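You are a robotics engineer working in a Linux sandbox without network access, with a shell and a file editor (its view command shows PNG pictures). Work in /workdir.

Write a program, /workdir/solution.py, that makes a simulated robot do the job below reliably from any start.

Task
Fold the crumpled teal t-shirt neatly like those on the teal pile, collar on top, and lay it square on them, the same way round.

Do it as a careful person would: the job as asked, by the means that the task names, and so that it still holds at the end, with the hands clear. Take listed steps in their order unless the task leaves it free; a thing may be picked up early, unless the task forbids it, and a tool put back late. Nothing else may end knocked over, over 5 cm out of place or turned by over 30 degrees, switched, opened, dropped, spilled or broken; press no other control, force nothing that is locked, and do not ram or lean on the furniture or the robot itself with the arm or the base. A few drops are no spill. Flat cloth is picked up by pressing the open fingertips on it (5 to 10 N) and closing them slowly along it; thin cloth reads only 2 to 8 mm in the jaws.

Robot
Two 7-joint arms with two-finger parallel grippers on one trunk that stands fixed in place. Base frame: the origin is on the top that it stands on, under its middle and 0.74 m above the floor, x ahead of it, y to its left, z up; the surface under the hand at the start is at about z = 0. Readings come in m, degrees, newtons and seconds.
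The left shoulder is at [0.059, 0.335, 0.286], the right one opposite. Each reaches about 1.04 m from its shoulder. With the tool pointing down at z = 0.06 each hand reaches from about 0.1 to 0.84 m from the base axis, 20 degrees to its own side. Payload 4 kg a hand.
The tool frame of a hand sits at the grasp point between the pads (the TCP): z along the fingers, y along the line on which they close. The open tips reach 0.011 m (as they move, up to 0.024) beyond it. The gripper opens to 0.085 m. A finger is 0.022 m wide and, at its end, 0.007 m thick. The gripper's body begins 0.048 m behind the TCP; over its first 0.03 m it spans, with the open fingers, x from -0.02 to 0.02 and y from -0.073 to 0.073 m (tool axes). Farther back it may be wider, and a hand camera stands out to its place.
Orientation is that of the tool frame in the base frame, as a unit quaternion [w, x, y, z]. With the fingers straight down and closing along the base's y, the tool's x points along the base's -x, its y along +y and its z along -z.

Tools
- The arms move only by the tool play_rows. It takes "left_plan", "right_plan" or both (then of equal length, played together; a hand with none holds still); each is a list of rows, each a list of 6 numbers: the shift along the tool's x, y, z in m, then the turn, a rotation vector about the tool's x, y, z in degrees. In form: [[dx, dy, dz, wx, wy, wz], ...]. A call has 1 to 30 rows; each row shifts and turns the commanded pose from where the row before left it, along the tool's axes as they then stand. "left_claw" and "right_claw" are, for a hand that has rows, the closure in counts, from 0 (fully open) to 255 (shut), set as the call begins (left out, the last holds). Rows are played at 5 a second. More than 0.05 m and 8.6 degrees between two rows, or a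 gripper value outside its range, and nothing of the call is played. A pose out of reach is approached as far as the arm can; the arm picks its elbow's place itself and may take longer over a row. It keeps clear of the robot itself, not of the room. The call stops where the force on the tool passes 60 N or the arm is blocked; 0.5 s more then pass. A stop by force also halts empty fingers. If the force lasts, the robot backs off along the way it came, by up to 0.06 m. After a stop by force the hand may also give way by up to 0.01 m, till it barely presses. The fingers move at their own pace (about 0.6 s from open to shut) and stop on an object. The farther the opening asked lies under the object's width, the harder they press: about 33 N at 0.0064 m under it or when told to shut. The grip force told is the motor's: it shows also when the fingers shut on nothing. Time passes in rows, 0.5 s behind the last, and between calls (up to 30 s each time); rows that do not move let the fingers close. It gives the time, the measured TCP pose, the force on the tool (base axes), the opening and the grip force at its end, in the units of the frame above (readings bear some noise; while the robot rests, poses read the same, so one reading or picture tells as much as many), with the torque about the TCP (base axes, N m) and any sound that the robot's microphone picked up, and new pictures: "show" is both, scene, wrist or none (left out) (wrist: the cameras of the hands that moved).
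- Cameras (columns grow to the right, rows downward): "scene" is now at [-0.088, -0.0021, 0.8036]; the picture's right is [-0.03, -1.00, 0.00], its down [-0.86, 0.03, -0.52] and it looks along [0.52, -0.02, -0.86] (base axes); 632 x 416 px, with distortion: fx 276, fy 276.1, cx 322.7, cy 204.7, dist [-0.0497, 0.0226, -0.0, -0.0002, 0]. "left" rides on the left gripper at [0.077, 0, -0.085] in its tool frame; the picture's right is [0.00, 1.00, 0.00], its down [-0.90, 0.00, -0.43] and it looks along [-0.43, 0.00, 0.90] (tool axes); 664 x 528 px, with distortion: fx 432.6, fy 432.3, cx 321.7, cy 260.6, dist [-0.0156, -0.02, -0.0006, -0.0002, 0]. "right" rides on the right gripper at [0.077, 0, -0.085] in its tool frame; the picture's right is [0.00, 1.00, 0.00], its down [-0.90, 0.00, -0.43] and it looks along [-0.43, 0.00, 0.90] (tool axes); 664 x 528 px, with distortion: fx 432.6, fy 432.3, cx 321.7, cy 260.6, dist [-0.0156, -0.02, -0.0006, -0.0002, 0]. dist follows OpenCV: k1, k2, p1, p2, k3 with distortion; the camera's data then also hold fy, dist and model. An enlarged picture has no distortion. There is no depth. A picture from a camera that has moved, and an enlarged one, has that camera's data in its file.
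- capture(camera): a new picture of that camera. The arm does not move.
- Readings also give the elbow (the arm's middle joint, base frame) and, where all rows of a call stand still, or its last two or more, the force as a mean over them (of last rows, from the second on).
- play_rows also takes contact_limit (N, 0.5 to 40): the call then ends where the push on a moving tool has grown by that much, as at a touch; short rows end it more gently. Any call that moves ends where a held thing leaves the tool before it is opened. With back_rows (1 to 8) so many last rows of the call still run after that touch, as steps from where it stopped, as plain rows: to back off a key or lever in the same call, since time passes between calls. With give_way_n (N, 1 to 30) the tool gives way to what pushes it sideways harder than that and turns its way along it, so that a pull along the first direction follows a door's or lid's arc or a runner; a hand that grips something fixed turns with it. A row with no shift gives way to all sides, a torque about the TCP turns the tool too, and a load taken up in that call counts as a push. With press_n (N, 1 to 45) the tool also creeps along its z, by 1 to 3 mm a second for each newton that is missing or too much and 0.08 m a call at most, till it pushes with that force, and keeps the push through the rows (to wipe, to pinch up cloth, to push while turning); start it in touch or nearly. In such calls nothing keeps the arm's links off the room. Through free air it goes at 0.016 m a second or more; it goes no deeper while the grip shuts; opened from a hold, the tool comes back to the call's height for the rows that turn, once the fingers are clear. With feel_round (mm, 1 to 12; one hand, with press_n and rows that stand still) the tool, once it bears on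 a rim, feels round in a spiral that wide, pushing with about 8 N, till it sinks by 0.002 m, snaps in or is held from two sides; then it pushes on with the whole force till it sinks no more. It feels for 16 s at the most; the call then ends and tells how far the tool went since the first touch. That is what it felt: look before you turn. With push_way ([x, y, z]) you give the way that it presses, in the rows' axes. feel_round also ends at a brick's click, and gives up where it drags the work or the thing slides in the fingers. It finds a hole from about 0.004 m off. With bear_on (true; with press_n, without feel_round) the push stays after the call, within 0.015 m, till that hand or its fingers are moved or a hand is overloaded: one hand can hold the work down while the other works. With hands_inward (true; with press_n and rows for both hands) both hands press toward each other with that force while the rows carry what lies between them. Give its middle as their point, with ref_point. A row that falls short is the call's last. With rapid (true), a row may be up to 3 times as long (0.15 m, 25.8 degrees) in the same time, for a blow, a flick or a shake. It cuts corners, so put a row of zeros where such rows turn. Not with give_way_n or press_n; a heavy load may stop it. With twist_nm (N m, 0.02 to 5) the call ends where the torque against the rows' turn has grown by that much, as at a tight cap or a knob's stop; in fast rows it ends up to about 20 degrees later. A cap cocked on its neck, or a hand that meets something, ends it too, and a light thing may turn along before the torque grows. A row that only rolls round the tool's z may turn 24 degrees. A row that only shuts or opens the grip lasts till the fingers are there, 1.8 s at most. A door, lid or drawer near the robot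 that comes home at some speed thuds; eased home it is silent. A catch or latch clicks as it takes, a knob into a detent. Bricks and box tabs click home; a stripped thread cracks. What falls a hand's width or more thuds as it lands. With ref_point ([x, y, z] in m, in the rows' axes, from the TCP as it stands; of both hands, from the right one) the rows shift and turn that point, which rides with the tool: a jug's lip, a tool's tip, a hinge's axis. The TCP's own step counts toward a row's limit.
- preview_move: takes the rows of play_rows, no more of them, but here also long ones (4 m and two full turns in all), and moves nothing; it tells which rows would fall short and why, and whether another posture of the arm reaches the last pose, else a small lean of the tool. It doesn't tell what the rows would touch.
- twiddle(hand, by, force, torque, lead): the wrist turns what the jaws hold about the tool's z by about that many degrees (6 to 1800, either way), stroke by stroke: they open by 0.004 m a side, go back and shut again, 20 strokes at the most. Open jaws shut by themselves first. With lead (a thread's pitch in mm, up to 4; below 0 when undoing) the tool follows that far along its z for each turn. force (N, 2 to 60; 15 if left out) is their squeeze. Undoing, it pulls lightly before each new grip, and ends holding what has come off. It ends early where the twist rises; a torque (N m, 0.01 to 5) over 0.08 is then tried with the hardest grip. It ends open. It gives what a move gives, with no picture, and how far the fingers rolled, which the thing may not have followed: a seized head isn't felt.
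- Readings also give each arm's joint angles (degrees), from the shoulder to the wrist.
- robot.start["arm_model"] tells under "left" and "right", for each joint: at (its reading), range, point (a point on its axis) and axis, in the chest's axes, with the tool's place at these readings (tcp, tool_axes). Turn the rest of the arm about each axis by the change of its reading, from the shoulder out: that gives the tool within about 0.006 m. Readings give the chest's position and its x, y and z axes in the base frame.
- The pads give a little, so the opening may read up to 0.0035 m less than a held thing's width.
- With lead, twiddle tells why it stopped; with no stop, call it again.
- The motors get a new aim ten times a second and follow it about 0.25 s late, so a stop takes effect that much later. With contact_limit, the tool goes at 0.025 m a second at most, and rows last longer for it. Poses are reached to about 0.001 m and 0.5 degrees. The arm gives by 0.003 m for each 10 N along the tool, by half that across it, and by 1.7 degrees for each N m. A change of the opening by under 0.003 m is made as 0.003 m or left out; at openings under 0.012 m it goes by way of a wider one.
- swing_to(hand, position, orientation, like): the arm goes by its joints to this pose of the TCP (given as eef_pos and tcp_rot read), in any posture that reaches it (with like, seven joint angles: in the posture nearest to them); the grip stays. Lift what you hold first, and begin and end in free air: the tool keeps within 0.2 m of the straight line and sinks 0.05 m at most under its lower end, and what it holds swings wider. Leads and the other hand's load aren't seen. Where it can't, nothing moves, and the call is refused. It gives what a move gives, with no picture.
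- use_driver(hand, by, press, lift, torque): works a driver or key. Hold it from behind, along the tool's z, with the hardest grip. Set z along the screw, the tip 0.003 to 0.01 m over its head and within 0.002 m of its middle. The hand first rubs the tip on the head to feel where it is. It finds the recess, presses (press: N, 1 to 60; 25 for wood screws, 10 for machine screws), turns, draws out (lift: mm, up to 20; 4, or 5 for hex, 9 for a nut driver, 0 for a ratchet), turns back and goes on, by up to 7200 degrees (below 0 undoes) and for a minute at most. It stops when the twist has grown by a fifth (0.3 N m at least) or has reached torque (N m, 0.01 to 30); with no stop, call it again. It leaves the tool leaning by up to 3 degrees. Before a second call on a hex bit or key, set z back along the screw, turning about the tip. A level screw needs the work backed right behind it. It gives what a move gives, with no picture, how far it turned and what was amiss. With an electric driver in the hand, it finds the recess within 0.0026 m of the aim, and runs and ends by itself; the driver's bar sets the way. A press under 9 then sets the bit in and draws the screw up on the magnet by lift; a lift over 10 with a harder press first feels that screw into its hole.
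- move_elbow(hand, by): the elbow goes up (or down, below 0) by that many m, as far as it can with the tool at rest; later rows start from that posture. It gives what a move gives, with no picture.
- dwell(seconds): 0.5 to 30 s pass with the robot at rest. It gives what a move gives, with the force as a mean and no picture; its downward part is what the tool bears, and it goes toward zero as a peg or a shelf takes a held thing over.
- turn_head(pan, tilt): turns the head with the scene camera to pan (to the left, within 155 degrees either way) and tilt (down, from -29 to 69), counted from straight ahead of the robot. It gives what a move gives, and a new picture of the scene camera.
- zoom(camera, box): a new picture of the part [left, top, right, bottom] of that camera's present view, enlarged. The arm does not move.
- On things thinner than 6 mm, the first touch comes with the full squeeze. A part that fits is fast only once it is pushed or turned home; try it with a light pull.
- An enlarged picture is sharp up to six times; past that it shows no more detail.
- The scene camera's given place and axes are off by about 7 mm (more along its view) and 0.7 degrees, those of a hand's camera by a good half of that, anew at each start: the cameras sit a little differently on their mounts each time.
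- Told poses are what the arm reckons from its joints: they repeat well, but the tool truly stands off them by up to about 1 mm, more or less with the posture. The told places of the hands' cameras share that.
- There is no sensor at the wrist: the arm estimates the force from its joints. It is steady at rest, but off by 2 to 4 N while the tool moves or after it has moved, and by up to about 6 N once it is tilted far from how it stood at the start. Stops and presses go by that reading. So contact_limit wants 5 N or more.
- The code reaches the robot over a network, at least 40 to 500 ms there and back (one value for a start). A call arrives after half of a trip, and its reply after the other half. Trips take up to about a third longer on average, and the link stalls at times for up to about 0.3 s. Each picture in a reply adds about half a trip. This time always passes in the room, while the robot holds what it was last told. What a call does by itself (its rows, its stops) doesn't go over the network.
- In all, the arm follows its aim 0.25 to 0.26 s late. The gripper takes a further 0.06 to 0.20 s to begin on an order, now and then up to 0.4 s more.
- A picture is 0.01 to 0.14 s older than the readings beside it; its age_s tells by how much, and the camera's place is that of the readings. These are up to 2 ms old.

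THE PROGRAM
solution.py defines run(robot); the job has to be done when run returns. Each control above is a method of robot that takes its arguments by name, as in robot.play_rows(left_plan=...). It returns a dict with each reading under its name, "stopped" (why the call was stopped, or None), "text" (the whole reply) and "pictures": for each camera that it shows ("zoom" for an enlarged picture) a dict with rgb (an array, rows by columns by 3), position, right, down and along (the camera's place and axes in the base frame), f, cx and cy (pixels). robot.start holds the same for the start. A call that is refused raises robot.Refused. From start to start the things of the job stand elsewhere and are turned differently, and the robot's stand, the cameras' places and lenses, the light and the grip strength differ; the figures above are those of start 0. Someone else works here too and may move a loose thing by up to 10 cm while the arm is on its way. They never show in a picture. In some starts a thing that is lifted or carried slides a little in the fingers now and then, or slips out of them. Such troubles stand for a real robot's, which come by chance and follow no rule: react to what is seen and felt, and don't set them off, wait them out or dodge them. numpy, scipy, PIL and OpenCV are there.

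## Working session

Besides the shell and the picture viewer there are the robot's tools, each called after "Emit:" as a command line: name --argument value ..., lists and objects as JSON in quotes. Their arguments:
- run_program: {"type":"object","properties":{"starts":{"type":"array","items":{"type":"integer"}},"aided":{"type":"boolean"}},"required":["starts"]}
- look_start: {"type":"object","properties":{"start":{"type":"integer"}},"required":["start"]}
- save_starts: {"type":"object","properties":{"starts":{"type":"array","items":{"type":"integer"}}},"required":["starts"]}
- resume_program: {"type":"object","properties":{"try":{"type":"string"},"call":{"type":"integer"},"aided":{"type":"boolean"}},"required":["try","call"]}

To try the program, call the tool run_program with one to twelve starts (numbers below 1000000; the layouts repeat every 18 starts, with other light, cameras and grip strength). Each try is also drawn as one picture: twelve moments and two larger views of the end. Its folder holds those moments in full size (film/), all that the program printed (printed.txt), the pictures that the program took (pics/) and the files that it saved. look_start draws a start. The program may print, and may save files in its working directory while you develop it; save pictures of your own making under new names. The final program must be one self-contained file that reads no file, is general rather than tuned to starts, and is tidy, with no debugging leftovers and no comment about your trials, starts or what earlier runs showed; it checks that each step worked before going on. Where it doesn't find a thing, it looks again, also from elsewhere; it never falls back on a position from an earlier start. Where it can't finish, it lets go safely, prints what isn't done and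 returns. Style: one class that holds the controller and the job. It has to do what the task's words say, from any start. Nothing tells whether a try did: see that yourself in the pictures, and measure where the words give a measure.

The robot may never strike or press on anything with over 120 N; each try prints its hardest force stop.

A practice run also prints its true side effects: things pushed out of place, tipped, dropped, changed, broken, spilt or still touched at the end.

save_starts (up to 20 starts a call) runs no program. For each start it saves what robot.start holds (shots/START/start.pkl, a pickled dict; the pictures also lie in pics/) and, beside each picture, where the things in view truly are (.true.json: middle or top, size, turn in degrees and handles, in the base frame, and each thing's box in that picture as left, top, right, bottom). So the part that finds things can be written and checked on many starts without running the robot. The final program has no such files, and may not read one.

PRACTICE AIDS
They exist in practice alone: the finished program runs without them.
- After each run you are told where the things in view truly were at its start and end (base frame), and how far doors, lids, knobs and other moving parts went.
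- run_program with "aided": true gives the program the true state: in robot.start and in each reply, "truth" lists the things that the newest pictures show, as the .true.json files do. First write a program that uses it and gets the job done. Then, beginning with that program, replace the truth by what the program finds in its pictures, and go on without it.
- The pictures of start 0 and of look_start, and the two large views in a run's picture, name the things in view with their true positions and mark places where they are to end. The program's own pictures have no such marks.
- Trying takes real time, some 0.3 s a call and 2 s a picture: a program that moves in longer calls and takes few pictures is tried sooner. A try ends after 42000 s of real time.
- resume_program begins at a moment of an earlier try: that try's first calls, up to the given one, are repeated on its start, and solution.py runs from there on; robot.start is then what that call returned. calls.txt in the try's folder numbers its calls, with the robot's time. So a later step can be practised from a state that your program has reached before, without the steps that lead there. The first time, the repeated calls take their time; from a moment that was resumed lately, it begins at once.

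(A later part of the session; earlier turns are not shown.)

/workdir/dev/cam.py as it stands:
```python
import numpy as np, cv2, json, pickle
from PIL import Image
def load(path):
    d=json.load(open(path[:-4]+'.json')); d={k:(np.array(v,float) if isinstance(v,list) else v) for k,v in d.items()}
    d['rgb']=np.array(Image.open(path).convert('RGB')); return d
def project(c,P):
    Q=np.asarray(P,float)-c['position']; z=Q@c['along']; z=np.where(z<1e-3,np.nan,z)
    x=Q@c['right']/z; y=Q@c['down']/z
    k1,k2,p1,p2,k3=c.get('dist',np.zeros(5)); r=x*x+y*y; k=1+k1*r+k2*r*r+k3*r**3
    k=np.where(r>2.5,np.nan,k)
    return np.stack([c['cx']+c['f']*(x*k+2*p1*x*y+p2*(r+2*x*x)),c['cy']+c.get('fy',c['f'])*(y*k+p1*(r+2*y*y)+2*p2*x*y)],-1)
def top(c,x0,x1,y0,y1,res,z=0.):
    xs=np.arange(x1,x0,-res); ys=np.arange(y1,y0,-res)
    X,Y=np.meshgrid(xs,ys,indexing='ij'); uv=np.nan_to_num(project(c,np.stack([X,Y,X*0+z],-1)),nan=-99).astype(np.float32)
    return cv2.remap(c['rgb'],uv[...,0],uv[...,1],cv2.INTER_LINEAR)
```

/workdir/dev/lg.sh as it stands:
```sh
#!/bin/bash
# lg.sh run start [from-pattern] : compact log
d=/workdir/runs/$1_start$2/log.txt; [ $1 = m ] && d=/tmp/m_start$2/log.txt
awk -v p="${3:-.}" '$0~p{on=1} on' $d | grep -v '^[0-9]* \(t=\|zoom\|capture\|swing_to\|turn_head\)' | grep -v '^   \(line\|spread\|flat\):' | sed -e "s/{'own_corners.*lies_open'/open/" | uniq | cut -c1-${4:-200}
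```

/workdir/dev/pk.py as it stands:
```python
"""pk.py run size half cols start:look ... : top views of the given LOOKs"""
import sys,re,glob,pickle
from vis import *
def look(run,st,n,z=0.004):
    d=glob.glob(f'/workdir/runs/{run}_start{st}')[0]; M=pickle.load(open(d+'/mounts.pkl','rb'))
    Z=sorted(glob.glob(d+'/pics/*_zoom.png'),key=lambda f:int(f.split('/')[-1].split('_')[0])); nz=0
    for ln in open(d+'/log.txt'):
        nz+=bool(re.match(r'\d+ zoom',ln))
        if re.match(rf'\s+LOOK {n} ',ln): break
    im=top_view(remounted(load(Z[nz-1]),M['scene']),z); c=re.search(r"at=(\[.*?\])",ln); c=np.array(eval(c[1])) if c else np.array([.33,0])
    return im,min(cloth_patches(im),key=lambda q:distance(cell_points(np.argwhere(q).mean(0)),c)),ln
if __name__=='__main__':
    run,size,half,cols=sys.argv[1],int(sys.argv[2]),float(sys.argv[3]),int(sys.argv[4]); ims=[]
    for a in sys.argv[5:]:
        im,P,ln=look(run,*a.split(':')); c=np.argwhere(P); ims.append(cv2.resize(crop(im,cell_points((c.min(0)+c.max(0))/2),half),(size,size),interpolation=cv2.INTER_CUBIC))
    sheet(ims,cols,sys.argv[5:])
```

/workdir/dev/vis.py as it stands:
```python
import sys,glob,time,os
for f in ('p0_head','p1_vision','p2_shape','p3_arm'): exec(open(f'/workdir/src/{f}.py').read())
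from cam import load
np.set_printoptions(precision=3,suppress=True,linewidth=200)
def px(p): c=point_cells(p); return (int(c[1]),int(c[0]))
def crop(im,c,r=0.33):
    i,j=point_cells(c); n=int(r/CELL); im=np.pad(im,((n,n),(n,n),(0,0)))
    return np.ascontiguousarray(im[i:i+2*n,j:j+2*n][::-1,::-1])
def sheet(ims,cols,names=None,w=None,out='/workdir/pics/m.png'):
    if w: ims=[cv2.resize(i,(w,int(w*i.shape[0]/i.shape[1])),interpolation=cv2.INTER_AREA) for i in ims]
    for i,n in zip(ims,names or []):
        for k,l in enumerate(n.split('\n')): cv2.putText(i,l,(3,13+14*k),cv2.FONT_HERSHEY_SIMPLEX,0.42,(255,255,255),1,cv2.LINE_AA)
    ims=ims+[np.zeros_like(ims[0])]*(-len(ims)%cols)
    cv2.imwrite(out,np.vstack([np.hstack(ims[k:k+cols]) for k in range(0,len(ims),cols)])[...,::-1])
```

View /workdir/runs/011_start524/film.png

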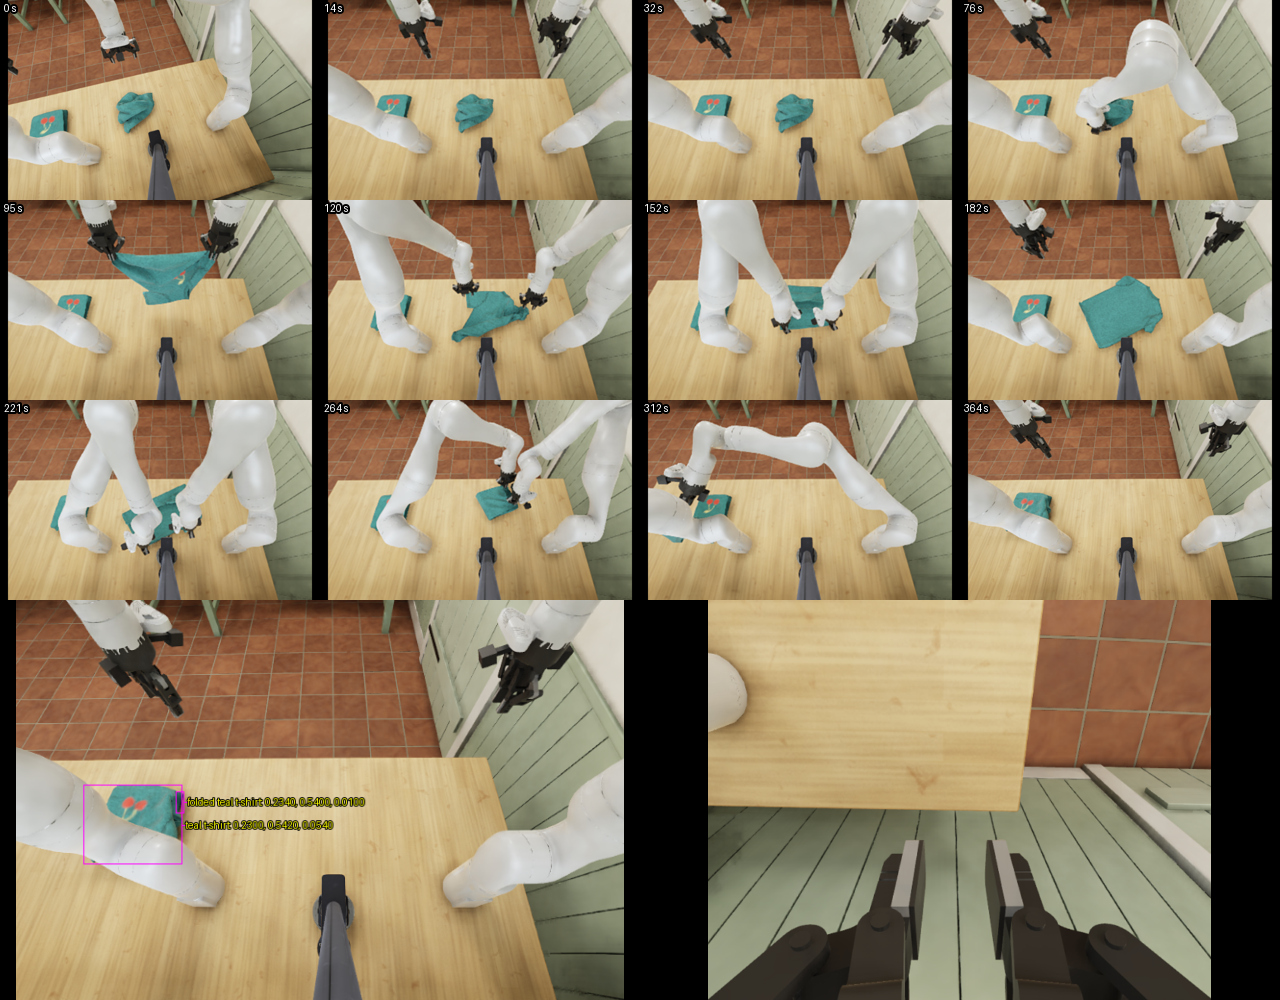

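```bash
cd /workdir/dev; for s in 517 537 575; do echo "#### $s"; ./lg.sh 011 $s '== draw_out' 250 | grep -v 'END\|SQUARE\|pile {' | awk '/not clear|no plan/{n++; if(n>3) next} !/not clear|no plan/{n=0} 1'; done; for d in ../runs/011_*; do echo $d $(grep -o 't=[0-9.]* w=[0-9]*' $d/log.txt | tail -1); done; python3 looks.py 011 517,537,575 185 - 0.33
```

```text
#### 517
== draw_out
== take_far_tip
   LOOK 30 at=[0.438, 0.009] area=0.052 print=0.0000 open: 0.33, 'top_z': 0.054}
   front_faces_robot False
   LOOK 44 at=[0.358, 0.091] area=0.102 print=0.0000 open: 0.69, 'top_z': 0.034}
== spread_by_hem
   front_faces_robot False
   not clear 0.0 gap=-0.008@19/42[  0.35   0.33   0.42  18.    -1.31 -24.64][ 0.08  0.26  0.42 17.   -4.18 29.  ]
   not clear 0.0 l.joint=-0.000@10/44[  0.27   0.38   0.46  56.   -10.76  10.88]
   not clear 0.0 l.joint=-0.006@7/43[  0.12   0.14   0.46 100.   -37.02 -14.65] r.joint=-0.009@12/43[  0.1   -0.16   0.45  92.   -35.29   7.77]
   LOOK 58 at=[0.305, 0.079] area=0.135 print=0.0013 open: 0.9, 'top_z': 0.033}
   FRAME o=[0.197 0.26 ] a=-58.4 L=0.433 W=0.312 neck=-0.018 res=2.6 left=[160. 156. 156. 182. 170.] right=[158. 156. 158. 179. 188.] out=[31, 42] drop=[21. 18.]
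   fold_on False
== spread_by_hem
   not clear 0.0 r.joint=-0.002@89/93[  0.13  -0.15   0.08   1.5  -19.98  10.56]
   front_faces_robot False
   LOOK 72 at=[0.265, 0.039] area=0.132 print=0.0000 open: 0.89, 'top_z': 0.033}
   FRAME o=[ 0.259 -0.169] a=86.1 L=0.432 W=0.313 neck=0.024 res=5.2 left=[154. 157. 161. 193. 164.] right=[156. 157. 156. 176. 119.] out=[42, 24] drop=[21. 17.]
   fold_on False
== spread_by_hem
SAY Starting this step again: a hand has no cloth
== let_go
   LOOK 82 at=[0.265, 0.035] area=0.132 print=0.0000 open: 0.88, 'top_z': 0.041}
== spread_by_hem
   not clear 0.0 l.joint=-0.013@74/85[   0.36    0.25    0.08 -150.      6.4   -17.09]
   front_faces_robot False
   LOOK 97 at=[0.297, 0.102] area=0.117 print=0.0013 open: 0.77, 'top_z': 0.042}
   FRAME o=[0.439 0.238] a=-136.6 L=0.406 W=0.292 neck=0.002 res=9.7 left=[136. 147. 146. 187.  91.] right=[145. 146. 143. 173. 124.] out=[46, 34] drop=[32. 11.]
   fold_on False
== spread_by_hem
   front_faces_robot True
   LOOK 110 at=[0.302, 0.077] area=0.124 print=0.0000 open: 0.82, 'top_z': 0.031}
   FRAME o=[0.201 0.258] a=-61.9 L=0.427 W=0.293 neck=0.028 res=3.1 left=[146. 146. 148. 185. 141.] right=[137. 147. 145. 198. 121.] out=[39, 53] drop=[25. 19.]
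   folding cost 4.56183315525126
== fold_side 1.0 0.113
   not clear 0.0 r.miss=-0.004@29/32[  0.41  -0.01   0.07 118.12  21.17  11.31]
   LOOK 120 at=[0.291, 0.072] area=0.115 print=0.0000 open: 0.75, 'top_z': 0.044}
   FRAME o=[0.186 0.256] a=-59.0 L=0.430 W=0.270 neck=0.026 res=2.9 left=[117. 136. 142. 135. 128.] right=[123. 137. 140. 199. 124.] out=[14, 62] drop=[24. 20.]
== fold_side -1.0 0.032
   LOOK 131 at=[0.345, 0.108] area=0.075 print=0.0000 open: 0.51, 'top_z': 0.032}
   SCENE o=[0.242 0.292] a=-60.1 L=0.428 W=0.178 
   FRAME o=[0.244 0.294] a=-61.4 L=0.435 W=0.173 neck=-0.026 res=3.1 left=[76. 87. 86. 98. 93.] right=[83. 87. 92. 92. 90.] out=[20, 2] drop=[  26. 1435.]
== tuck_in 1.0 0.088
   LOOK 145 at=[0.339, 0.12] area=0.076 print=0.0000 open: 0.51, 'top_z': 0.044}
   SCENE o=[0.262 0.301] a=-66.4 L=0.435 W=0.201 
   FRAME o=[0.264 0.301] a=-66.8 L=0.437 W=0.198 neck=-0.012 res=5.3 left=[98. 99. 92. 80. 55.] right=[100.  99.  94.  87.  80.] out=[8, 7] drop=[ 74. 184.]
== fold_hem
   LOOK 160 at=[0.396, 0.0] area=0.040 print=0.0000 open: 0.29, 'top_z': 0.051}
   SCENE o=[0.366 0.096] a=-70.7 L=0.219 W=0.203 
   FRAME o=[0.366 0.096] a=-72.3 L=0.220 W=0.208 neck=-0.018 res=4.5 left=[108. 105. 103. 100.  78.] right=[107. 106. 103.  99.  96.] out=[6, 5] drop=[28. 42.]
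   fold_on False
== draw_out
== take_far_tip
   LOOK 171 at=[0.499, 0.144] area=0.031 print=0.0014 open: 0.24, 'top_z': 0.058}
   LOOK 179 at=[0.499, 0.144] area=0.031 print=0.0015 open: 0.24, 'top_z': 0.059}
   LOOK 188 at=[0.499, 0.145] area=0.031 print=0.0015 open: 0.24, 'top_z': 0.059}
GUARD
#### 537
== draw_out
== take_far_tip
   LOOK 30 at=[0.453, -0.071] area=0.043 print=0.0000 open: 0.3, 'top_z': 0.065}
   front_faces_robot False
   LOOK 44 at=[0.395, -0.267] area=0.099 print=0.0000 open: 0.65, 'top_z': 0.036}
== spread_by_hem
   not clear 0.0 r.joint=-0.001@72/77[  0.11  -0.21   0.04  90.    24.51 -19.87]
   not clear 0.0 r.joint=-0.000@73/77[  0.1   -0.21   0.06  86.    24.75 -18.32]
   front_faces_robot False
   LOOK 59 at=[0.351, -0.214] area=0.123 print=0.0000 open: 0.8, 'top_z': 0.032}
   FRAME o=[ 0.402 -0.403] a=103.9 L=0.422 W=0.308 neck=0.016 res=11.2 left=[149. 155. 154. 176. 135.] right=[168. 155. 154. 151.  93.] out=[26, 32] drop=[28. 33.]
   fold_on False
== spread_by_hem
   no plan [-0.02  -0.015  0.026  0.029  0.026  0.008  0.012 -0.002  0.     0.025  0.028  0.024  0.024  0.027  0.028  0.027  0.025] l[   0.55   -0.34    0.07 -176.2    24.34   -4.4 ] far=-0.020 r[ 0.28 -0.43  0.07 14.8   0.    0.  ] near=0.022
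   no plan [-0.003 -0.007  0.047  0.044  0.027  0.011  0.017 -0.003 -0.002  0.029  0.03   0.032  0.047  0.047  0.035  0.028  0.04 ] l[   0.55   -0.34    0.   -192.2    25.41   -5.49] far=-0.007 r[ 0.28 -0.43  0.   10.8  -8.84 -1.69] near=0.042
   no plan [-0.02  -0.015  0.026  0.029  0.026  0.008  0.012] l[   0.55   -0.34    0.07 -176.2    24.34   -4.4 ] far=-0.020 r[ 0.28 -0.43  0.07 14.8   0.    0.  ] near=0.022
SAY Starting this step again: the hands cannot reach the cloth there
== let_go
   LOOK 63 at=[0.351, -0.214] area=0.123 print=0.0000 open: 0.8, 'top_z': 0.032}
== spread_by_hem
   no plan [-0.02  -0.015  0.026  0.029  0.026  0.008  0.012 -0.002  0.     0.025  0.028  0.024  0.024  0.027  0.028  0.027  0.025] l[   0.55   -0.34    0.07 -176.13   24.35   -4.37] far=-0.020 r[ 0.28 -0.43  0.07 14.87  0.    0.  ] near=0.022
   no plan [-0.002 -0.007  0.042  0.044  0.027  0.011  0.017 -0.003 -0.002  0.029  0.03   0.031  0.047  0.047  0.035  0.028  0.04 ] l[   0.55   -0.34    0.   -192.13   25.42   -5.46] far=-0.007 r[ 0.28 -0.43  0.   10.87 -8.84 -1.7 ] near=0.042
   no plan [-0.02  -0.015  0.026  0.029  0.026  0.008  0.012] l[   0.55   -0.34    0.07 -176.13   24.35   -4.37] far=-0.020 r[ 0.28 -0.43  0.07 14.87  0.    0.  ] near=0.022
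SAY Starting this step again: the hands cannot reach the cloth there
== let_go
   LOOK 67 at=[0.351, -0.214] area=0.123 print=0.0000 open: 0.8, 'top_z': 0.032}
== draw_out
== take_far_tip
   LOOK 74 at=[0.321, -0.224] area=0.066 print=0.0000 open: 0.44, 'top_z': 0.052}
   LOOK 84 at=[0.32, -0.223] area=0.067 print=0.0000 open: 0.44, 'top_z': 0.051}
   front_faces_robot False
   LOOK 98 at=[0.397, -0.305] area=0.097 print=0.0000 open: 0.65, 'top_z': 0.029}
== spread_by_hem
   no plan [-0.018 -0.011  0.011  0.024  0.028  0.024  0.013  0.025  0.024  0.023  0.028  0.03   0.027  0.022  0.008  0.004  0.019] l[  0.28  -0.45   0.07 -14.88   8.32 -11.52] far=-0.018 r[  0.54  -0.49   0.07 156.12  21.03  -9.31] twist=0.053
   no plan [-0.016 -0.026  0.011  0.044  0.048  0.031  0.009  0.034  0.035  0.037  0.046  0.049  0.051  0.039  0.003 -0.     0.004] l[   0.28   -0.45    0.   -211.88    8.61   -8.88] far=-0.026 r[ 0.54 -0.49  0.    0.12 17.    0.04] table=0.066
   no plan [-0.018 -0.011  0.011  0.024  0.028  0.024  0.013] l[  0.28  -0.45   0.07 -14.88   8.32 -11.52] far=-0.018 r[  0.54  -0.49   0.07 156.12  21.03  -9.31] twist=0.053
SAY Starting this step again: the hands cannot reach the cloth there
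== let_go
   LOOK 101 at=[0.397, -0.306] area=0.097 print=0.0000 open: 0.65, 'top_z': 0.029}
== spread_by_hem
   no plan [-0.018 -0.011  0.012  0.023  0.027  0.024  0.013  0.025  0.024  0.023  0.028  0.029  0.027  0.025  0.007  0.004  0.024] l[  0.28  -0.45   0.07 -15.19   8.26 -11.57] far=-0.018 r[  0.54  -0.49   0.07 155.81  20.98  -9.42] twist=0.053
   no plan [-0.013 -0.002  0.012  0.047  0.048  0.026  0.009  0.035  0.035  0.037  0.046  0.049  0.049  0.039 -0.001 -0.     0.005] l[   0.28   -0.45    0.07 -222.19   12.8   -15.65] far=0.011 r[  0.54  -0.49   0.07 161.81  22.8   -7.49] twist=0.042
   no plan [-0.018 -0.011  0.012  0.023  0.027  0.024  0.013] l[  0.28  -0.45   0.07 -15.19   8.26 -11.57] far=-0.018 r[  0.54  -0.49   0.07 155.81  20.98  -9.42] twist=0.053
SAY Starting this step again: the hands cannot reach the cloth there
== let_go
   LOOK 104 at=[0.397, -0.306] area=0.097 print=0.0000 open: 0.65, 'top_z': 0.029}
== draw_out
== take_far_tip
   LOOK 111 at=[0.334, -0.291] area=0.047 print=0.0000 open: 0.31, 'top_z': 0.052}
   front_faces_robot True
   LOOK 126 at=[0.285, -0.306] area=0.067 print=0.0000 open: 0.45, 'top_z': 0.054}
== spread_by_hem
   front_faces_robot True
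   LOOK 140 at=[0.322, -0.131] area=0.116 print=0.0000 open: 0.75, 'top_z': 0.034}
   FRAME o=[ 0.131 -0.08 ] a=-17.4 L=0.425 W=0.299 neck=0.024 res=11.2 left=[146. 150. 153. 173. 125.] right=[146. 150. 132. 126. 130.] out=[21, 13] drop=[32. 33.]
   fold_on False
== spread_by_hem
   not clear 0.0 r.trunk=-0.001@72/78[  0.11  -0.21   0.03  78.    19.2  -23.42] r.joint=-0.000@75/78[  0.1   -0.21   0.07  76.67  24.23 -18.91]
   not clear 0.0 l.pile=-0.003@33/93[   0.18    0.04    0.   -108.33   -3.77  -11.39] r.joint=-0.002@88/93[  0.11  -0.21   0.04  90.    24.51 -19.87]
   front_faces_robot True
   not clear 0.0 r.trunk=-0.002@30/36[  0.11  -0.21   0.03  81.67  22.83 -22.05] r.joint=-0.000@32/36[  0.1   -0.21   0.06  78.    25.25 -19.  ]
   LOOK 154 at=[0.325, -0.117] area=0.117 print=0.0000 open: 0.77, 'top_z': 0.033}
   FRAME o=[ 0.125 -0.09 ] a=-7.9 L=0.435 W=0.291 neck=0.010 res=12.3 left=[154. 141. 149. 148. 121.] right=[146. 146. 136. 146. 131.] out=[12, 19] drop=[29. 38.]
   fold_on False
== spread_by_hem
   not clear 0.0 l.pile=-0.002@19/84[ 0.18  0.04  0.   63.61  0.    0.  ] r.joint=-0.001@79/84[  0.1   -0.21   0.06  89.    24.92 -18.55]
   not clear 0.0 l.pile=-0.003@33/97[   0.18    0.04    0.   -103.39   -2.08   -8.76] r.joint=-0.001@90/97[  0.1   -0.21   0.04  90.2   23.65 -19.89]
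   front_faces_robot True
   not clear 0.0 l.pile=-0.000@27/38[ 0.2   0.04  0.03 69.67  3.95  1.25] r.joint=-0.001@33/38[  0.1   -0.21   0.06  84.8   24.76 -18.5 ]
   LOOK 168 at=[0.324, -0.117] area=0.117 print=0.0000 open: 0.77, 'top_z': 0.032}
   FRAME o=[ 0.123 -0.089] a=-8.0 L=0.438 W=0.291 neck=0.008 res=13.4 left=[157. 140. 149. 145. 121.] right=[145. 146. 135. 150. 134.] out=[14, 24] drop=[33. 40.]
   fold_on False
== spread_by_hem
   not clear 0.0 l.pile=-0.003@70/82[ 0.2   0.04  0.03 69.    4.33  2.11]
   not clear 0.0 l.pile=-0.002@34/96[   0.18    0.05    0.   -107.24   -2.07   -6.69]
   front_faces_robot True
   not clear 0.0 l.pile=-0.003@27/40[ 0.2   0.04  0.03 69.    4.33  2.11] r.trunk=-0.002@32/40[  0.1   -0.22   0.03  82.    22.67 -23.28]
   LOOK 182 at=[0.33, -0.121] area=0.113 print=0.0000 open: 0.74, 'top_z': 0.037}
   FRAME o=[ 0.141 -0.089] a=-9.4 L=0.427 W=0.289 neck=-0.006 res=16.8 left=[157. 145. 146. 152. 102.] right=[149. 143. 133. 163.  97.] out=[12, 29] drop=[37. 54.]
   fold_on False
== spread_by_hem
   not clear 0.0 l.pile=-0.003@70/83[ 0.21  0.04  0.03 69.    4.33  2.11]
   not clear 0.0 l.pile=-0.002@33/97[   0.18    0.05    0.   -105.44   -1.86   -6.75]
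GUARD
#### 575
== draw_out
== take_far_tip
   LOOK 29 at=[0.348, 0.095] area=0.050 print=0.0000 open: 0.34, 'top_z': 0.06}
   front_faces_robot False
   LOOK 42 at=[0.41, 0.03] area=0.090 print=0.0000 open: 0.61, 'top_z': 0.042}
== spread_by_cuff
   front_faces_robot False
   LOOK 55 at=[0.412, -0.009] area=0.094 print=0.0000 open: 0.63, 'top_z': 0.033}
== spread_by_hem
   not clear 0.0 r.joint=-0.003@51/76[  0.24  -0.27   0.45   7.   -12.95  31.66]
   not clear 0.0 r.joint=-0.003@51/77[  0.24  -0.27   0.45   7.   -12.95  31.66]
   not clear 0.0 r.joint=-0.031@28/29[  0.28  -0.15   0.07 234.97   4.59   6.55]
   front_faces_robot False
   not clear 0.0 l.joint=-0.004@8/32[  0.1    0.14   0.45  78.   -23.48   4.99] r.joint=-0.001@8/32[  0.1   -0.13   0.45  67.   -22.85  -0.08]
   LOOK 68 at=[0.357, 0.043] area=0.126 print=0.0000 open: 0.85, 'top_z': 0.034}
   FRAME o=[0.554 0.091] a=-169.0 L=0.433 W=0.303 neck=0.020 res=12.1 left=[152. 151. 152. 208. 148.] right=[151. 151. 151. 175.  84.] out=[63, 25] drop=[31. 35.]
   fold_on False
== spread_by_hem
   not clear 0.0 gap=-0.014@67/92[  0.2   -0.25   0.42   3.     0.63 -11.98][ 0.47 -0.25  0.42  0.    0.    4.  ]
   front_faces_robot False
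   LOOK 81 at=[0.343, -0.03] area=0.131 print=0.0000 open: 0.88, 'top_z': 0.033}
   FRAME o=[0.333 0.175] a=-88.5 L=0.431 W=0.311 neck=0.000 res=7.4 left=[159. 154. 151. 198. 163.] right=[154. 155. 148. 180. 131.] out=[47, 32] drop=[22. 27.]
   fold_on False
== spread_by_hem
   not clear 0.0 gap=-0.032@66/86[ 0.2  -0.13  0.34  0.    0.    0.  ][ 0.48 -0.13  0.34  0.    0.    0.  ]
   front_faces_robot False
   LOOK 95 at=[0.332, -0.034] area=0.138 print=0.0000 open: 0.92, 'top_z': 0.034}
   FRAME o=[0.331 0.175] a=-90.0 L=0.429 W=0.315 neck=-0.002 res=3.9 left=[158. 156. 156. 204. 170.] right=[156. 159. 159. 208. 167.] out=[52, 49] drop=[18. 18.]
   folding cost 3.8413174737679183
== fold_side 1.0 0.082
   LOOK 107 at=[0.295, -0.031] area=0.103 print=0.0000 open: 0.7, 'top_z': 0.032}
   FRAME o=[0.297 0.18 ] a=-90.0 L=0.427 W=0.234 neck=0.038 res=3.7 left=[113. 117. 120. 125. 126.] right=[115. 118. 121. 174. 128.] out=[6, 54] drop=[17. 18.]
== fold_side -1.0 0.048
   LOOK 117 at=[0.343, -0.033] area=0.070 print=0.0000 open: 0.48, 'top_z': 0.041}
   SCENE o=[0.356 0.181] a=-93.2 L=0.427 W=0.161 
   FRAME o=[0.353 0.181] a=-92.0 L=0.425 W=0.161 neck=-0.002 res=3.3 left=[79. 81. 79. 81. 85.] right=[71. 83. 91. 92. 92.] out=[5, 3] drop=[17. 17.]
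== fold_hem
   LOOK 131 at=[0.337, -0.133] area=0.037 print=0.0000 open: 0.26, 'top_z': 0.042}
   SCENE o=[ 0.346 -0.032] a=-96.4 L=0.213 W=0.185 
   FRAME o=[ 0.342 -0.03 ] a=-94.3 L=0.212 W=0.177 neck=0.004 res=3.5 left=[89. 89. 89. 89. 89.] right=[89. 87. 89. 88. 88.] out=[1, 1] drop=[11. 15.]
== put_on_pile
SAY Starting this step again: a hand has no cloth
== let_go
   LOOK 148 at=[0.339, -0.141] area=0.039 print=0.0000 open: 0.26, 'top_z': 0.042}
   SCENE o=[ 0.344 -0.038] a=-93.1 L=0.213 W=0.188 
   FRAME o=[ 0.343 -0.038] a=-92.5 L=0.215 W=0.179 neck=0.000 res=3.7 left=[87. 89. 89. 90. 93.] right=[88. 88. 91. 90. 90.] out=[3, 1] drop=[15. 18.]
== put_on_pile
SAY Starting this step again: a hand has no cloth
== let_go
   LOOK 164 at=[0.34, -0.147] area=0.039 print=0.0000 open: 0.26, 'top_z': 0.041}
   SCENE o=[ 0.342 -0.043] a=-91.2 L=0.215 W=0.189 
   FRAME o=[ 0.341 -0.042] a=-91.1 L=0.217 W=0.180 neck=-0.002 res=3.6 left=[87. 90. 91. 90. 92.] right=[88. 88. 91. 91. 91.] out=[3, 1] drop=[15. 20.]
== put_on_pile
GUARD
../runs/011_start490 t=367.5 w=5262
../runs/011_start493 t=420.6 w=5934
../runs/011_start517 t=472.5 w=7124
../runs/011_start522 t=380.4 w=5133
../runs/011_start524 t=361.4 w=4856
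../runs/011_start537 t=470.2 w=6852
../runs/011_start545 t=385.2 w=5466
../runs/011_start549 t=346.9 w=5393
../runs/011_start564 t=371.2 w=5142
../runs/011_start568 t=430.4 w=5660
../runs/011_start575 t=473.6 w=5796
../runs/011_start579 t=410.6 w=5972
```

View /workdir/pics/m.png

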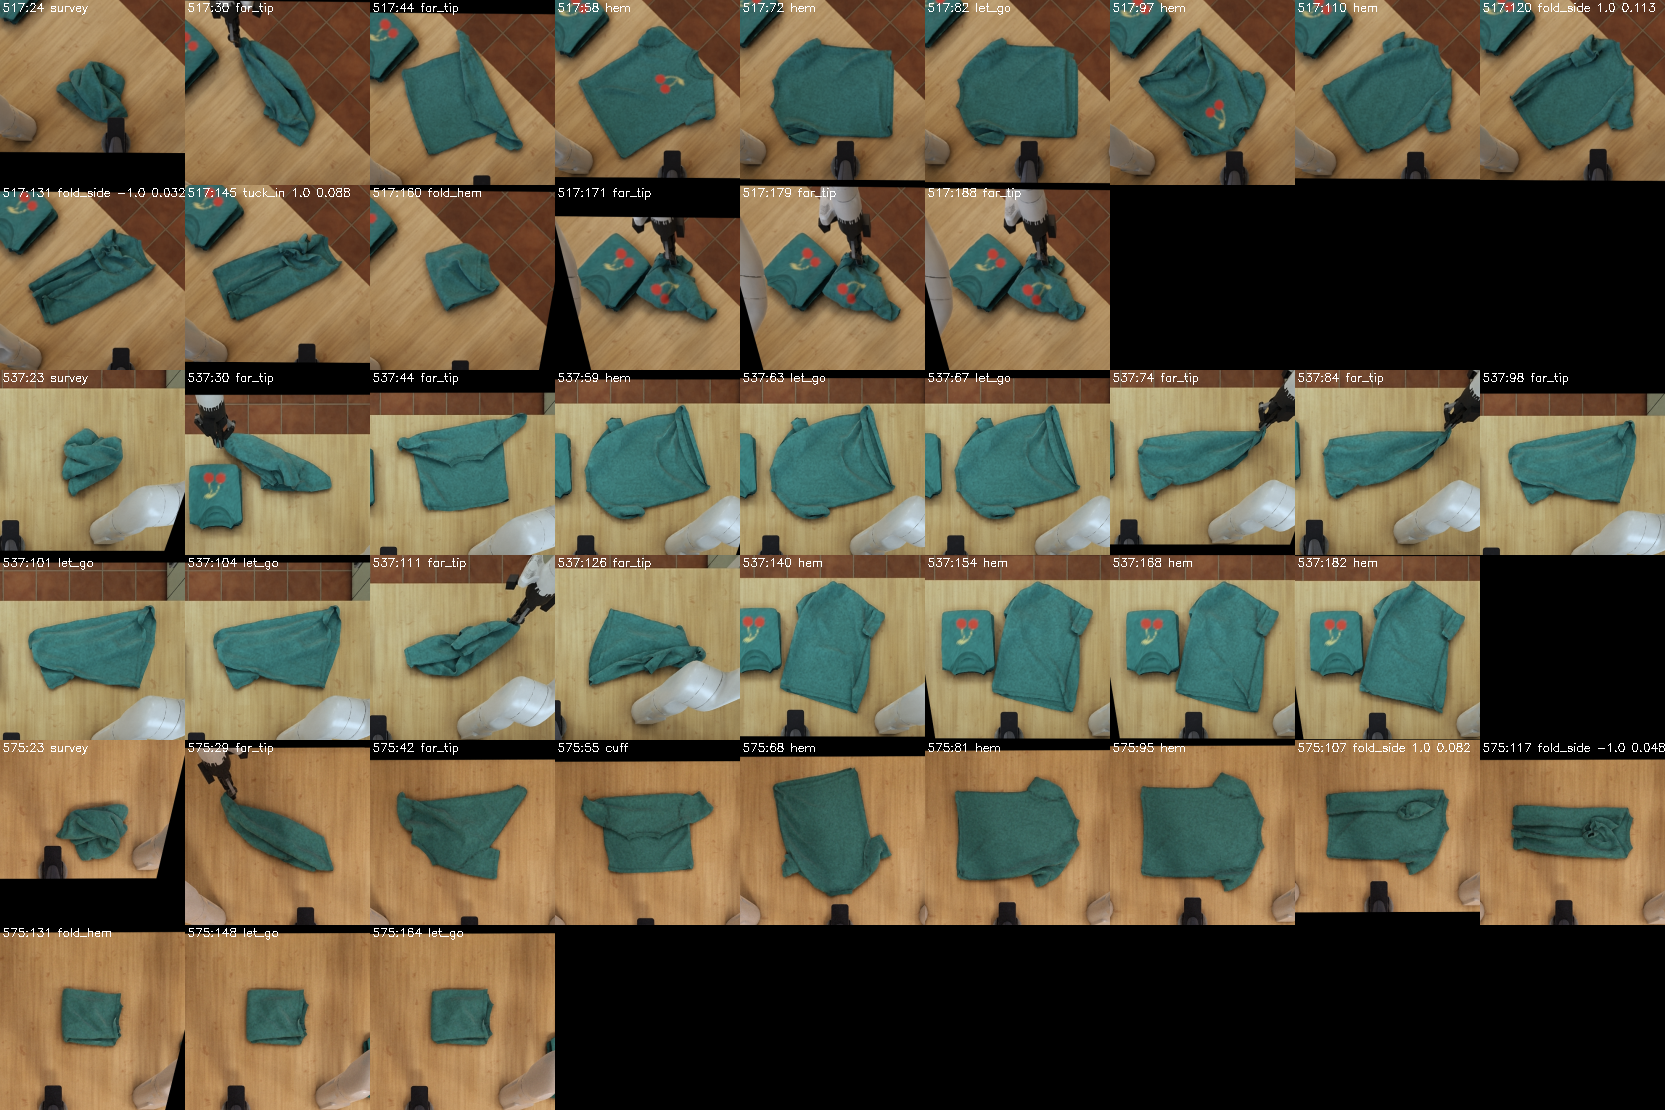

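```bash
cd /workdir/dev; python3 pk.py 011 400 0.29 4 537:44 537:59 537:126 537:140 537:154 537:182 575:55 575:68 575:81 517:44 517:58 517:72 517:97 517:110 517:120 517:131; for s in 537 575 517; do echo $s; grep 'LOOK' ../runs/011_start$s/log.txt | cut -c1-260 | sed -e "s/'own_corners'//"; done
```

```text
537
   LOOK 23 at=[0.312, -0.281] area=0.033 print=0.0000 {: [[0.287, -0.277], [0.338, -0.321], [0.37, -0.348], [0.22, -0.23]], 'neck': [0.344, -0.387], 'lies_open': 0.24, 'top_z': 0.073}
   LOOK 30 at=[0.453, -0.071] area=0.043 print=0.0000 {: [[0.375, -0.062], [0.37, -0.137], [0.373, -0.257], [0.532, 0.126]], 'neck': [0.418, -0.051], 'lies_open': 0.3, 'top_z': 0.065}
   LOOK 44 at=[0.395, -0.267] area=0.099 print=0.0000 {: [[0.234, -0.142], [0.261, -0.425], [0.539, -0.487], [0.45, -0.05]], 'neck': [0.405, -0.275], 'lies_open': 0.65, 'top_z': 0.036}
   LOOK 59 at=[0.351, -0.214] area=0.123 print=0.0000 {: [[0.539, -0.328], [0.269, -0.436], [0.166, -0.183], [0.506, -0.103]], 'neck': [0.301, -0.001], 'lies_open': 0.8, 'top_z': 0.032}
   LOOK 63 at=[0.351, -0.214] area=0.123 print=0.0000 {: [[0.539, -0.328], [0.269, -0.436], [0.166, -0.183], [0.506, -0.103]], 'neck': [0.301, -0.001], 'lies_open': 0.8, 'top_z': 0.032}
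   LOOK 67 at=[0.351, -0.214] area=0.123 print=0.0000 {: [[0.539, -0.328], [0.269, -0.436], [0.166, -0.183], [0.506, -0.103]], 'neck': [0.301, -0.001], 'lies_open': 0.8, 'top_z': 0.032}
   LOOK 74 at=[0.321, -0.224] area=0.066 print=0.0000 {: [[0.402, -0.459], [0.319, -0.324], [0.185, -0.097], [0.375, -0.243]], 'neck': [0.364, -0.049], 'lies_open': 0.44, 'top_z': 0.052}
   LOOK 84 at=[0.32, -0.223] area=0.067 print=0.0000 {: [[0.402, -0.458], [0.319, -0.324], [0.186, -0.1], [0.375, -0.243]], 'neck': [0.364, -0.049], 'lies_open': 0.44, 'top_z': 0.051}
   LOOK 98 at=[0.397, -0.305] area=0.097 print=0.0000 {: [[0.535, -0.478], [0.258, -0.454], [0.26, -0.134], [0.387, -0.263]], 'neck': [0.432, -0.062], 'lies_open': 0.65, 'top_z': 0.029}
   LOOK 101 at=[0.397, -0.306] area=0.097 print=0.0000 {: [[0.535, -0.478], [0.258, -0.454], [0.26, -0.134], [0.387, -0.263]], 'neck': [0.432, -0.062], 'lies_open': 0.65, 'top_z': 0.029}
   LOOK 104 at=[0.397, -0.306] area=0.097 print=0.0000 {: [[0.535, -0.478], [0.258, -0.454], [0.26, -0.134], [0.387, -0.263]], 'neck': [0.432, -0.062], 'lies_open': 0.65, 'top_z': 0.029}
   LOOK 111 at=[0.334, -0.291] area=0.047 print=0.0000 {: [[0.312, -0.119], [0.286, -0.175], [0.315, -0.279], [0.305, -0.323]], 'neck': [0.419, -0.445], 'lies_open': 0.31, 'top_z': 0.052}
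   LOOK 126 at=[0.285, -0.306] area=0.067 print=0.0000 {: [[0.159, -0.142], [0.394, -0.196], [0.358, -0.458], [0.248, -0.354]], 'neck': [0.244, -0.496], 'lies_open': 0.45, 'top_z': 0.054}
   LOOK 140 at=[0.322, -0.131] area=0.116 print=0.0000 {: [[0.112, -0.222], [0.163, 0.028], [0.415, -0.024], [0.445, -0.286]], 'neck': [0.546, -0.157], 'lies_open': 0.75, 'top_z': 0.034}
   LOOK 154 at=[0.325, -0.117] area=0.117 print=0.0000 {: [[0.13, -0.215], [0.159, 0.03], [0.405, -0.012], [0.464, -0.266]], 'neck': [0.553, -0.121], 'lies_open': 0.77, 'top_z': 0.033}
   LOOK 168 at=[0.324, -0.117] area=0.117 print=0.0000 {: [[0.126, -0.208], [0.158, 0.032], [0.405, -0.011], [0.459, -0.272]], 'neck': [0.552, -0.124], 'lies_open': 0.77, 'top_z': 0.032}
   LOOK 182 at=[0.33, -0.121] area=0.113 print=0.0000 {: [[0.121, -0.205], [0.169, 0.029], [0.415, -0.008], [0.446, -0.282]], 'neck': [0.548, -0.139], 'lies_open': 0.74, 'top_z': 0.037}
575
   LOOK 23 at=[0.15, -0.152] area=0.034 print=0.0000 {: [[0.17, -0.163], [0.145, -0.101], [0.128, -0.063], [0.209, -0.236]], 'neck': [0.17, -0.04], 'lies_open': 0.24, 'top_z': 0.073}
   LOOK 29 at=[0.348, 0.095] area=0.050 print=0.0000 {: [[0.36, 0.048], [0.229, -0.098], [0.233, -0.027], [0.465, 0.27]], 'neck': [0.361, 0.15], 'lies_open': 0.34, 'top_z': 0.06}
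   LOOK 42 at=[0.41, 0.03] area=0.090 print=0.0000 {: [[0.398, -0.006], [0.548, -0.206], [0.233, -0.084], [0.494, 0.246]], 'neck': [0.326, 0.159], 'lies_open': 0.61, 'top_z': 0.042}
   LOOK 55 at=[0.412, -0.009] area=0.094 print=0.0000 {: [[0.277, 0.132], [0.274, -0.167], [0.477, -0.234], [0.479, 0.216]], 'neck': [0.39, 0.005], 'lies_open': 0.63, 'top_z': 0.033}
   LOOK 68 at=[0.357, 0.043] area=0.126 print=0.0000 {: [[0.503, 0.224], [0.581, -0.053], [0.277, -0.167], [0.216, 0.19]], 'neck': [0.133, 0.005], 'lies_open': 0.85, 'top_z': 0.034}
   LOOK 81 at=[0.343, -0.03] area=0.131 print=0.0000 {: [[0.197, 0.167], [0.485, 0.181], [0.487, -0.119], [0.169, -0.119]], 'neck': [0.341, -0.249], 'lies_open': 0.88, 'top_z': 0.033}
   LOOK 95 at=[0.332, -0.034] area=0.138 print=0.0000 {: [[0.185, 0.18], [0.482, 0.18], [0.488, -0.121], [0.138, -0.13]], 'neck': [0.331, -0.245], 'lies_open': 0.92, 'top_z': 0.034}
   LOOK 107 at=[0.295, -0.031] area=0.103 print=0.0000 {: [[0.188, 0.183], [0.331, 0.182], [0.359, -0.106], [0.137, -0.125]], 'neck': [0.337, -0.239], 'lies_open': 0.7, 'top_z': 0.032}
   LOOK 117 at=[0.343, -0.033] area=0.070 print=0.0000 {: [[0.335, 0.183], [0.361, 0.181], [0.376, -0.106], [0.343, -0.124]], 'neck': [0.338, -0.236], 'lies_open': 0.48, 'top_z': 0.041}
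   LOOK 131 at=[0.337, -0.133] area=0.037 print=0.0000 {: [[0.302, -0.238], [0.379, -0.23], [0.375, -0.124], [0.344, -0.137]], 'neck': [0.331, -0.235], 'lies_open': 0.26, 'top_z': 0.042}
   LOOK 148 at=[0.339, -0.141] area=0.039 print=0.0000 {: [[0.306, -0.246], [0.384, -0.233], [0.378, -0.13], [0.348, -0.143]], 'neck': [0.335, -0.245], 'lies_open': 0.26, 'top_z': 0.042}
   LOOK 164 at=[0.34, -0.147] area=0.039 print=0.0000 {: [[0.309, -0.247], [0.388, -0.236], [0.379, -0.134], [0.349, -0.148]], 'neck': [0.337, -0.251], 'lies_open': 0.26, 'top_z': 0.041}
517
   LOOK 24 at=[0.183, 0.072] area=0.034 print=0.0000 {: [[0.176, 0.095], [0.153, 0.032], [0.139, -0.008], [0.196, 0.174]], 'neck': [0.094, 0.003], 'lies_open': 0.24, 'top_z': 0.073}
   LOOK 30 at=[0.438, 0.009] area=0.052 print=0.0000 {: [[0.462, 0.037], [0.28, -0.078], [0.252, -0.073], [0.588, 0.134]], 'neck': [0.396, 0.038], 'lies_open': 0.33, 'top_z': 0.054}
   LOOK 44 at=[0.358, 0.091] area=0.102 print=0.0000 {: [[0.465, 0.283], [0.169, 0.188], [0.19, -0.137], [0.568, 0.065]], 'neck': [0.344, 0.048], 'lies_open': 0.69, 'top_z': 0.034}
   LOOK 58 at=[0.305, 0.079] area=0.135 print=0.0013 {: [[0.34, 0.332], [0.071, 0.179], [0.22, -0.095], [0.503, 0.076]], 'neck': [0.401, -0.108], 'lies_open': 0.9, 'top_z': 0.033}
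   LOOK 72 at=[0.265, 0.039] area=0.132 print=0.0000 {: [[0.424, -0.164], [0.12, -0.161], [0.097, 0.196], [0.419, 0.122]], 'neck': [0.261, 0.255], 'lies_open': 0.89, 'top_z': 0.033}
   LOOK 82 at=[0.265, 0.035] area=0.132 print=0.0000 {: [[0.421, -0.163], [0.12, -0.164], [0.093, 0.189], [0.42, 0.117]], 'neck': [0.262, 0.248], 'lies_open': 0.88, 'top_z': 0.041}
   LOOK 97 at=[0.297, 0.102] area=0.117 print=0.0013 {: [[0.507, 0.129], [0.34, 0.326], [0.076, 0.133], [0.353, -0.08]], 'neck': [0.161, -0.038], 'lies_open': 0.77, 'top_z': 0.042}
   LOOK 110 at=[0.302, 0.077] area=0.124 print=0.0000 {: [[0.098, 0.176], [0.317, 0.326], [0.521, 0.052], [0.195, -0.109]], 'neck': [0.414, -0.096], 'lies_open': 0.82, 'top_z': 0.031}
   LOOK 120 at=[0.291, 0.072] area=0.115 print=0.0000 {: [[0.098, 0.178], [0.269, 0.303], [0.425, 0.004], [0.195, -0.109]], 'neck': [0.416, -0.092], 'lies_open': 0.75, 'top_z': 0.044}
   LOOK 131 at=[0.345, 0.108] area=0.075 print=0.0000 {: [[0.259, 0.27], [0.309, 0.324], [0.443, 0.013], [0.432, 0.036]], 'neck': [0.419, -0.088], 'lies_open': 0.51, 'top_z': 0.032}
   LOOK 145 at=[0.339, 0.12] area=0.076 print=0.0000 {: [[0.259, 0.27], [0.347, 0.333], [0.405, 0.005], [0.407, 0.036]], 'neck': [0.417, -0.088], 'lies_open': 0.51, 'top_z': 0.044}
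   LOOK 160 at=[0.396, 0.0] area=0.040 print=0.0000 {: [[0.409, -0.09], [0.491, -0.069], [0.425, -0.016], [0.428, 0.015]], 'neck': [0.409, -0.105], 'lies_open': 0.29, 'top_z': 0.051}
   LOOK 171 at=[0.499, 0.144] area=0.031 print=0.0014 {: [[0.574, 0.152], [0.592, 0.1], [0.426, 0.003], [0.509, 0.142]], 'neck': [0.573, 0.135], 'lies_open': 0.24, 'top_z': 0.058}
   LOOK 179 at=[0.499, 0.144] area=0.031 print=0.0015 {: [[0.574, 0.152], [0.592, 0.1], [0.425, 0.011], [0.509, 0.142]], 'neck': [0.574, 0.135], 'lies_open': 0.24, 'top_z': 0.059}
   LOOK 188 at=[0.499, 0.145] area=0.031 print=0.0015 {: [[0.574, 0.152], [0.592, 0.1], [0.432, 0.013], [0.508, 0.142]], 'neck': [0.573, 0.135], 'lies_open': 0.24, 'top_z': 0.059}
```

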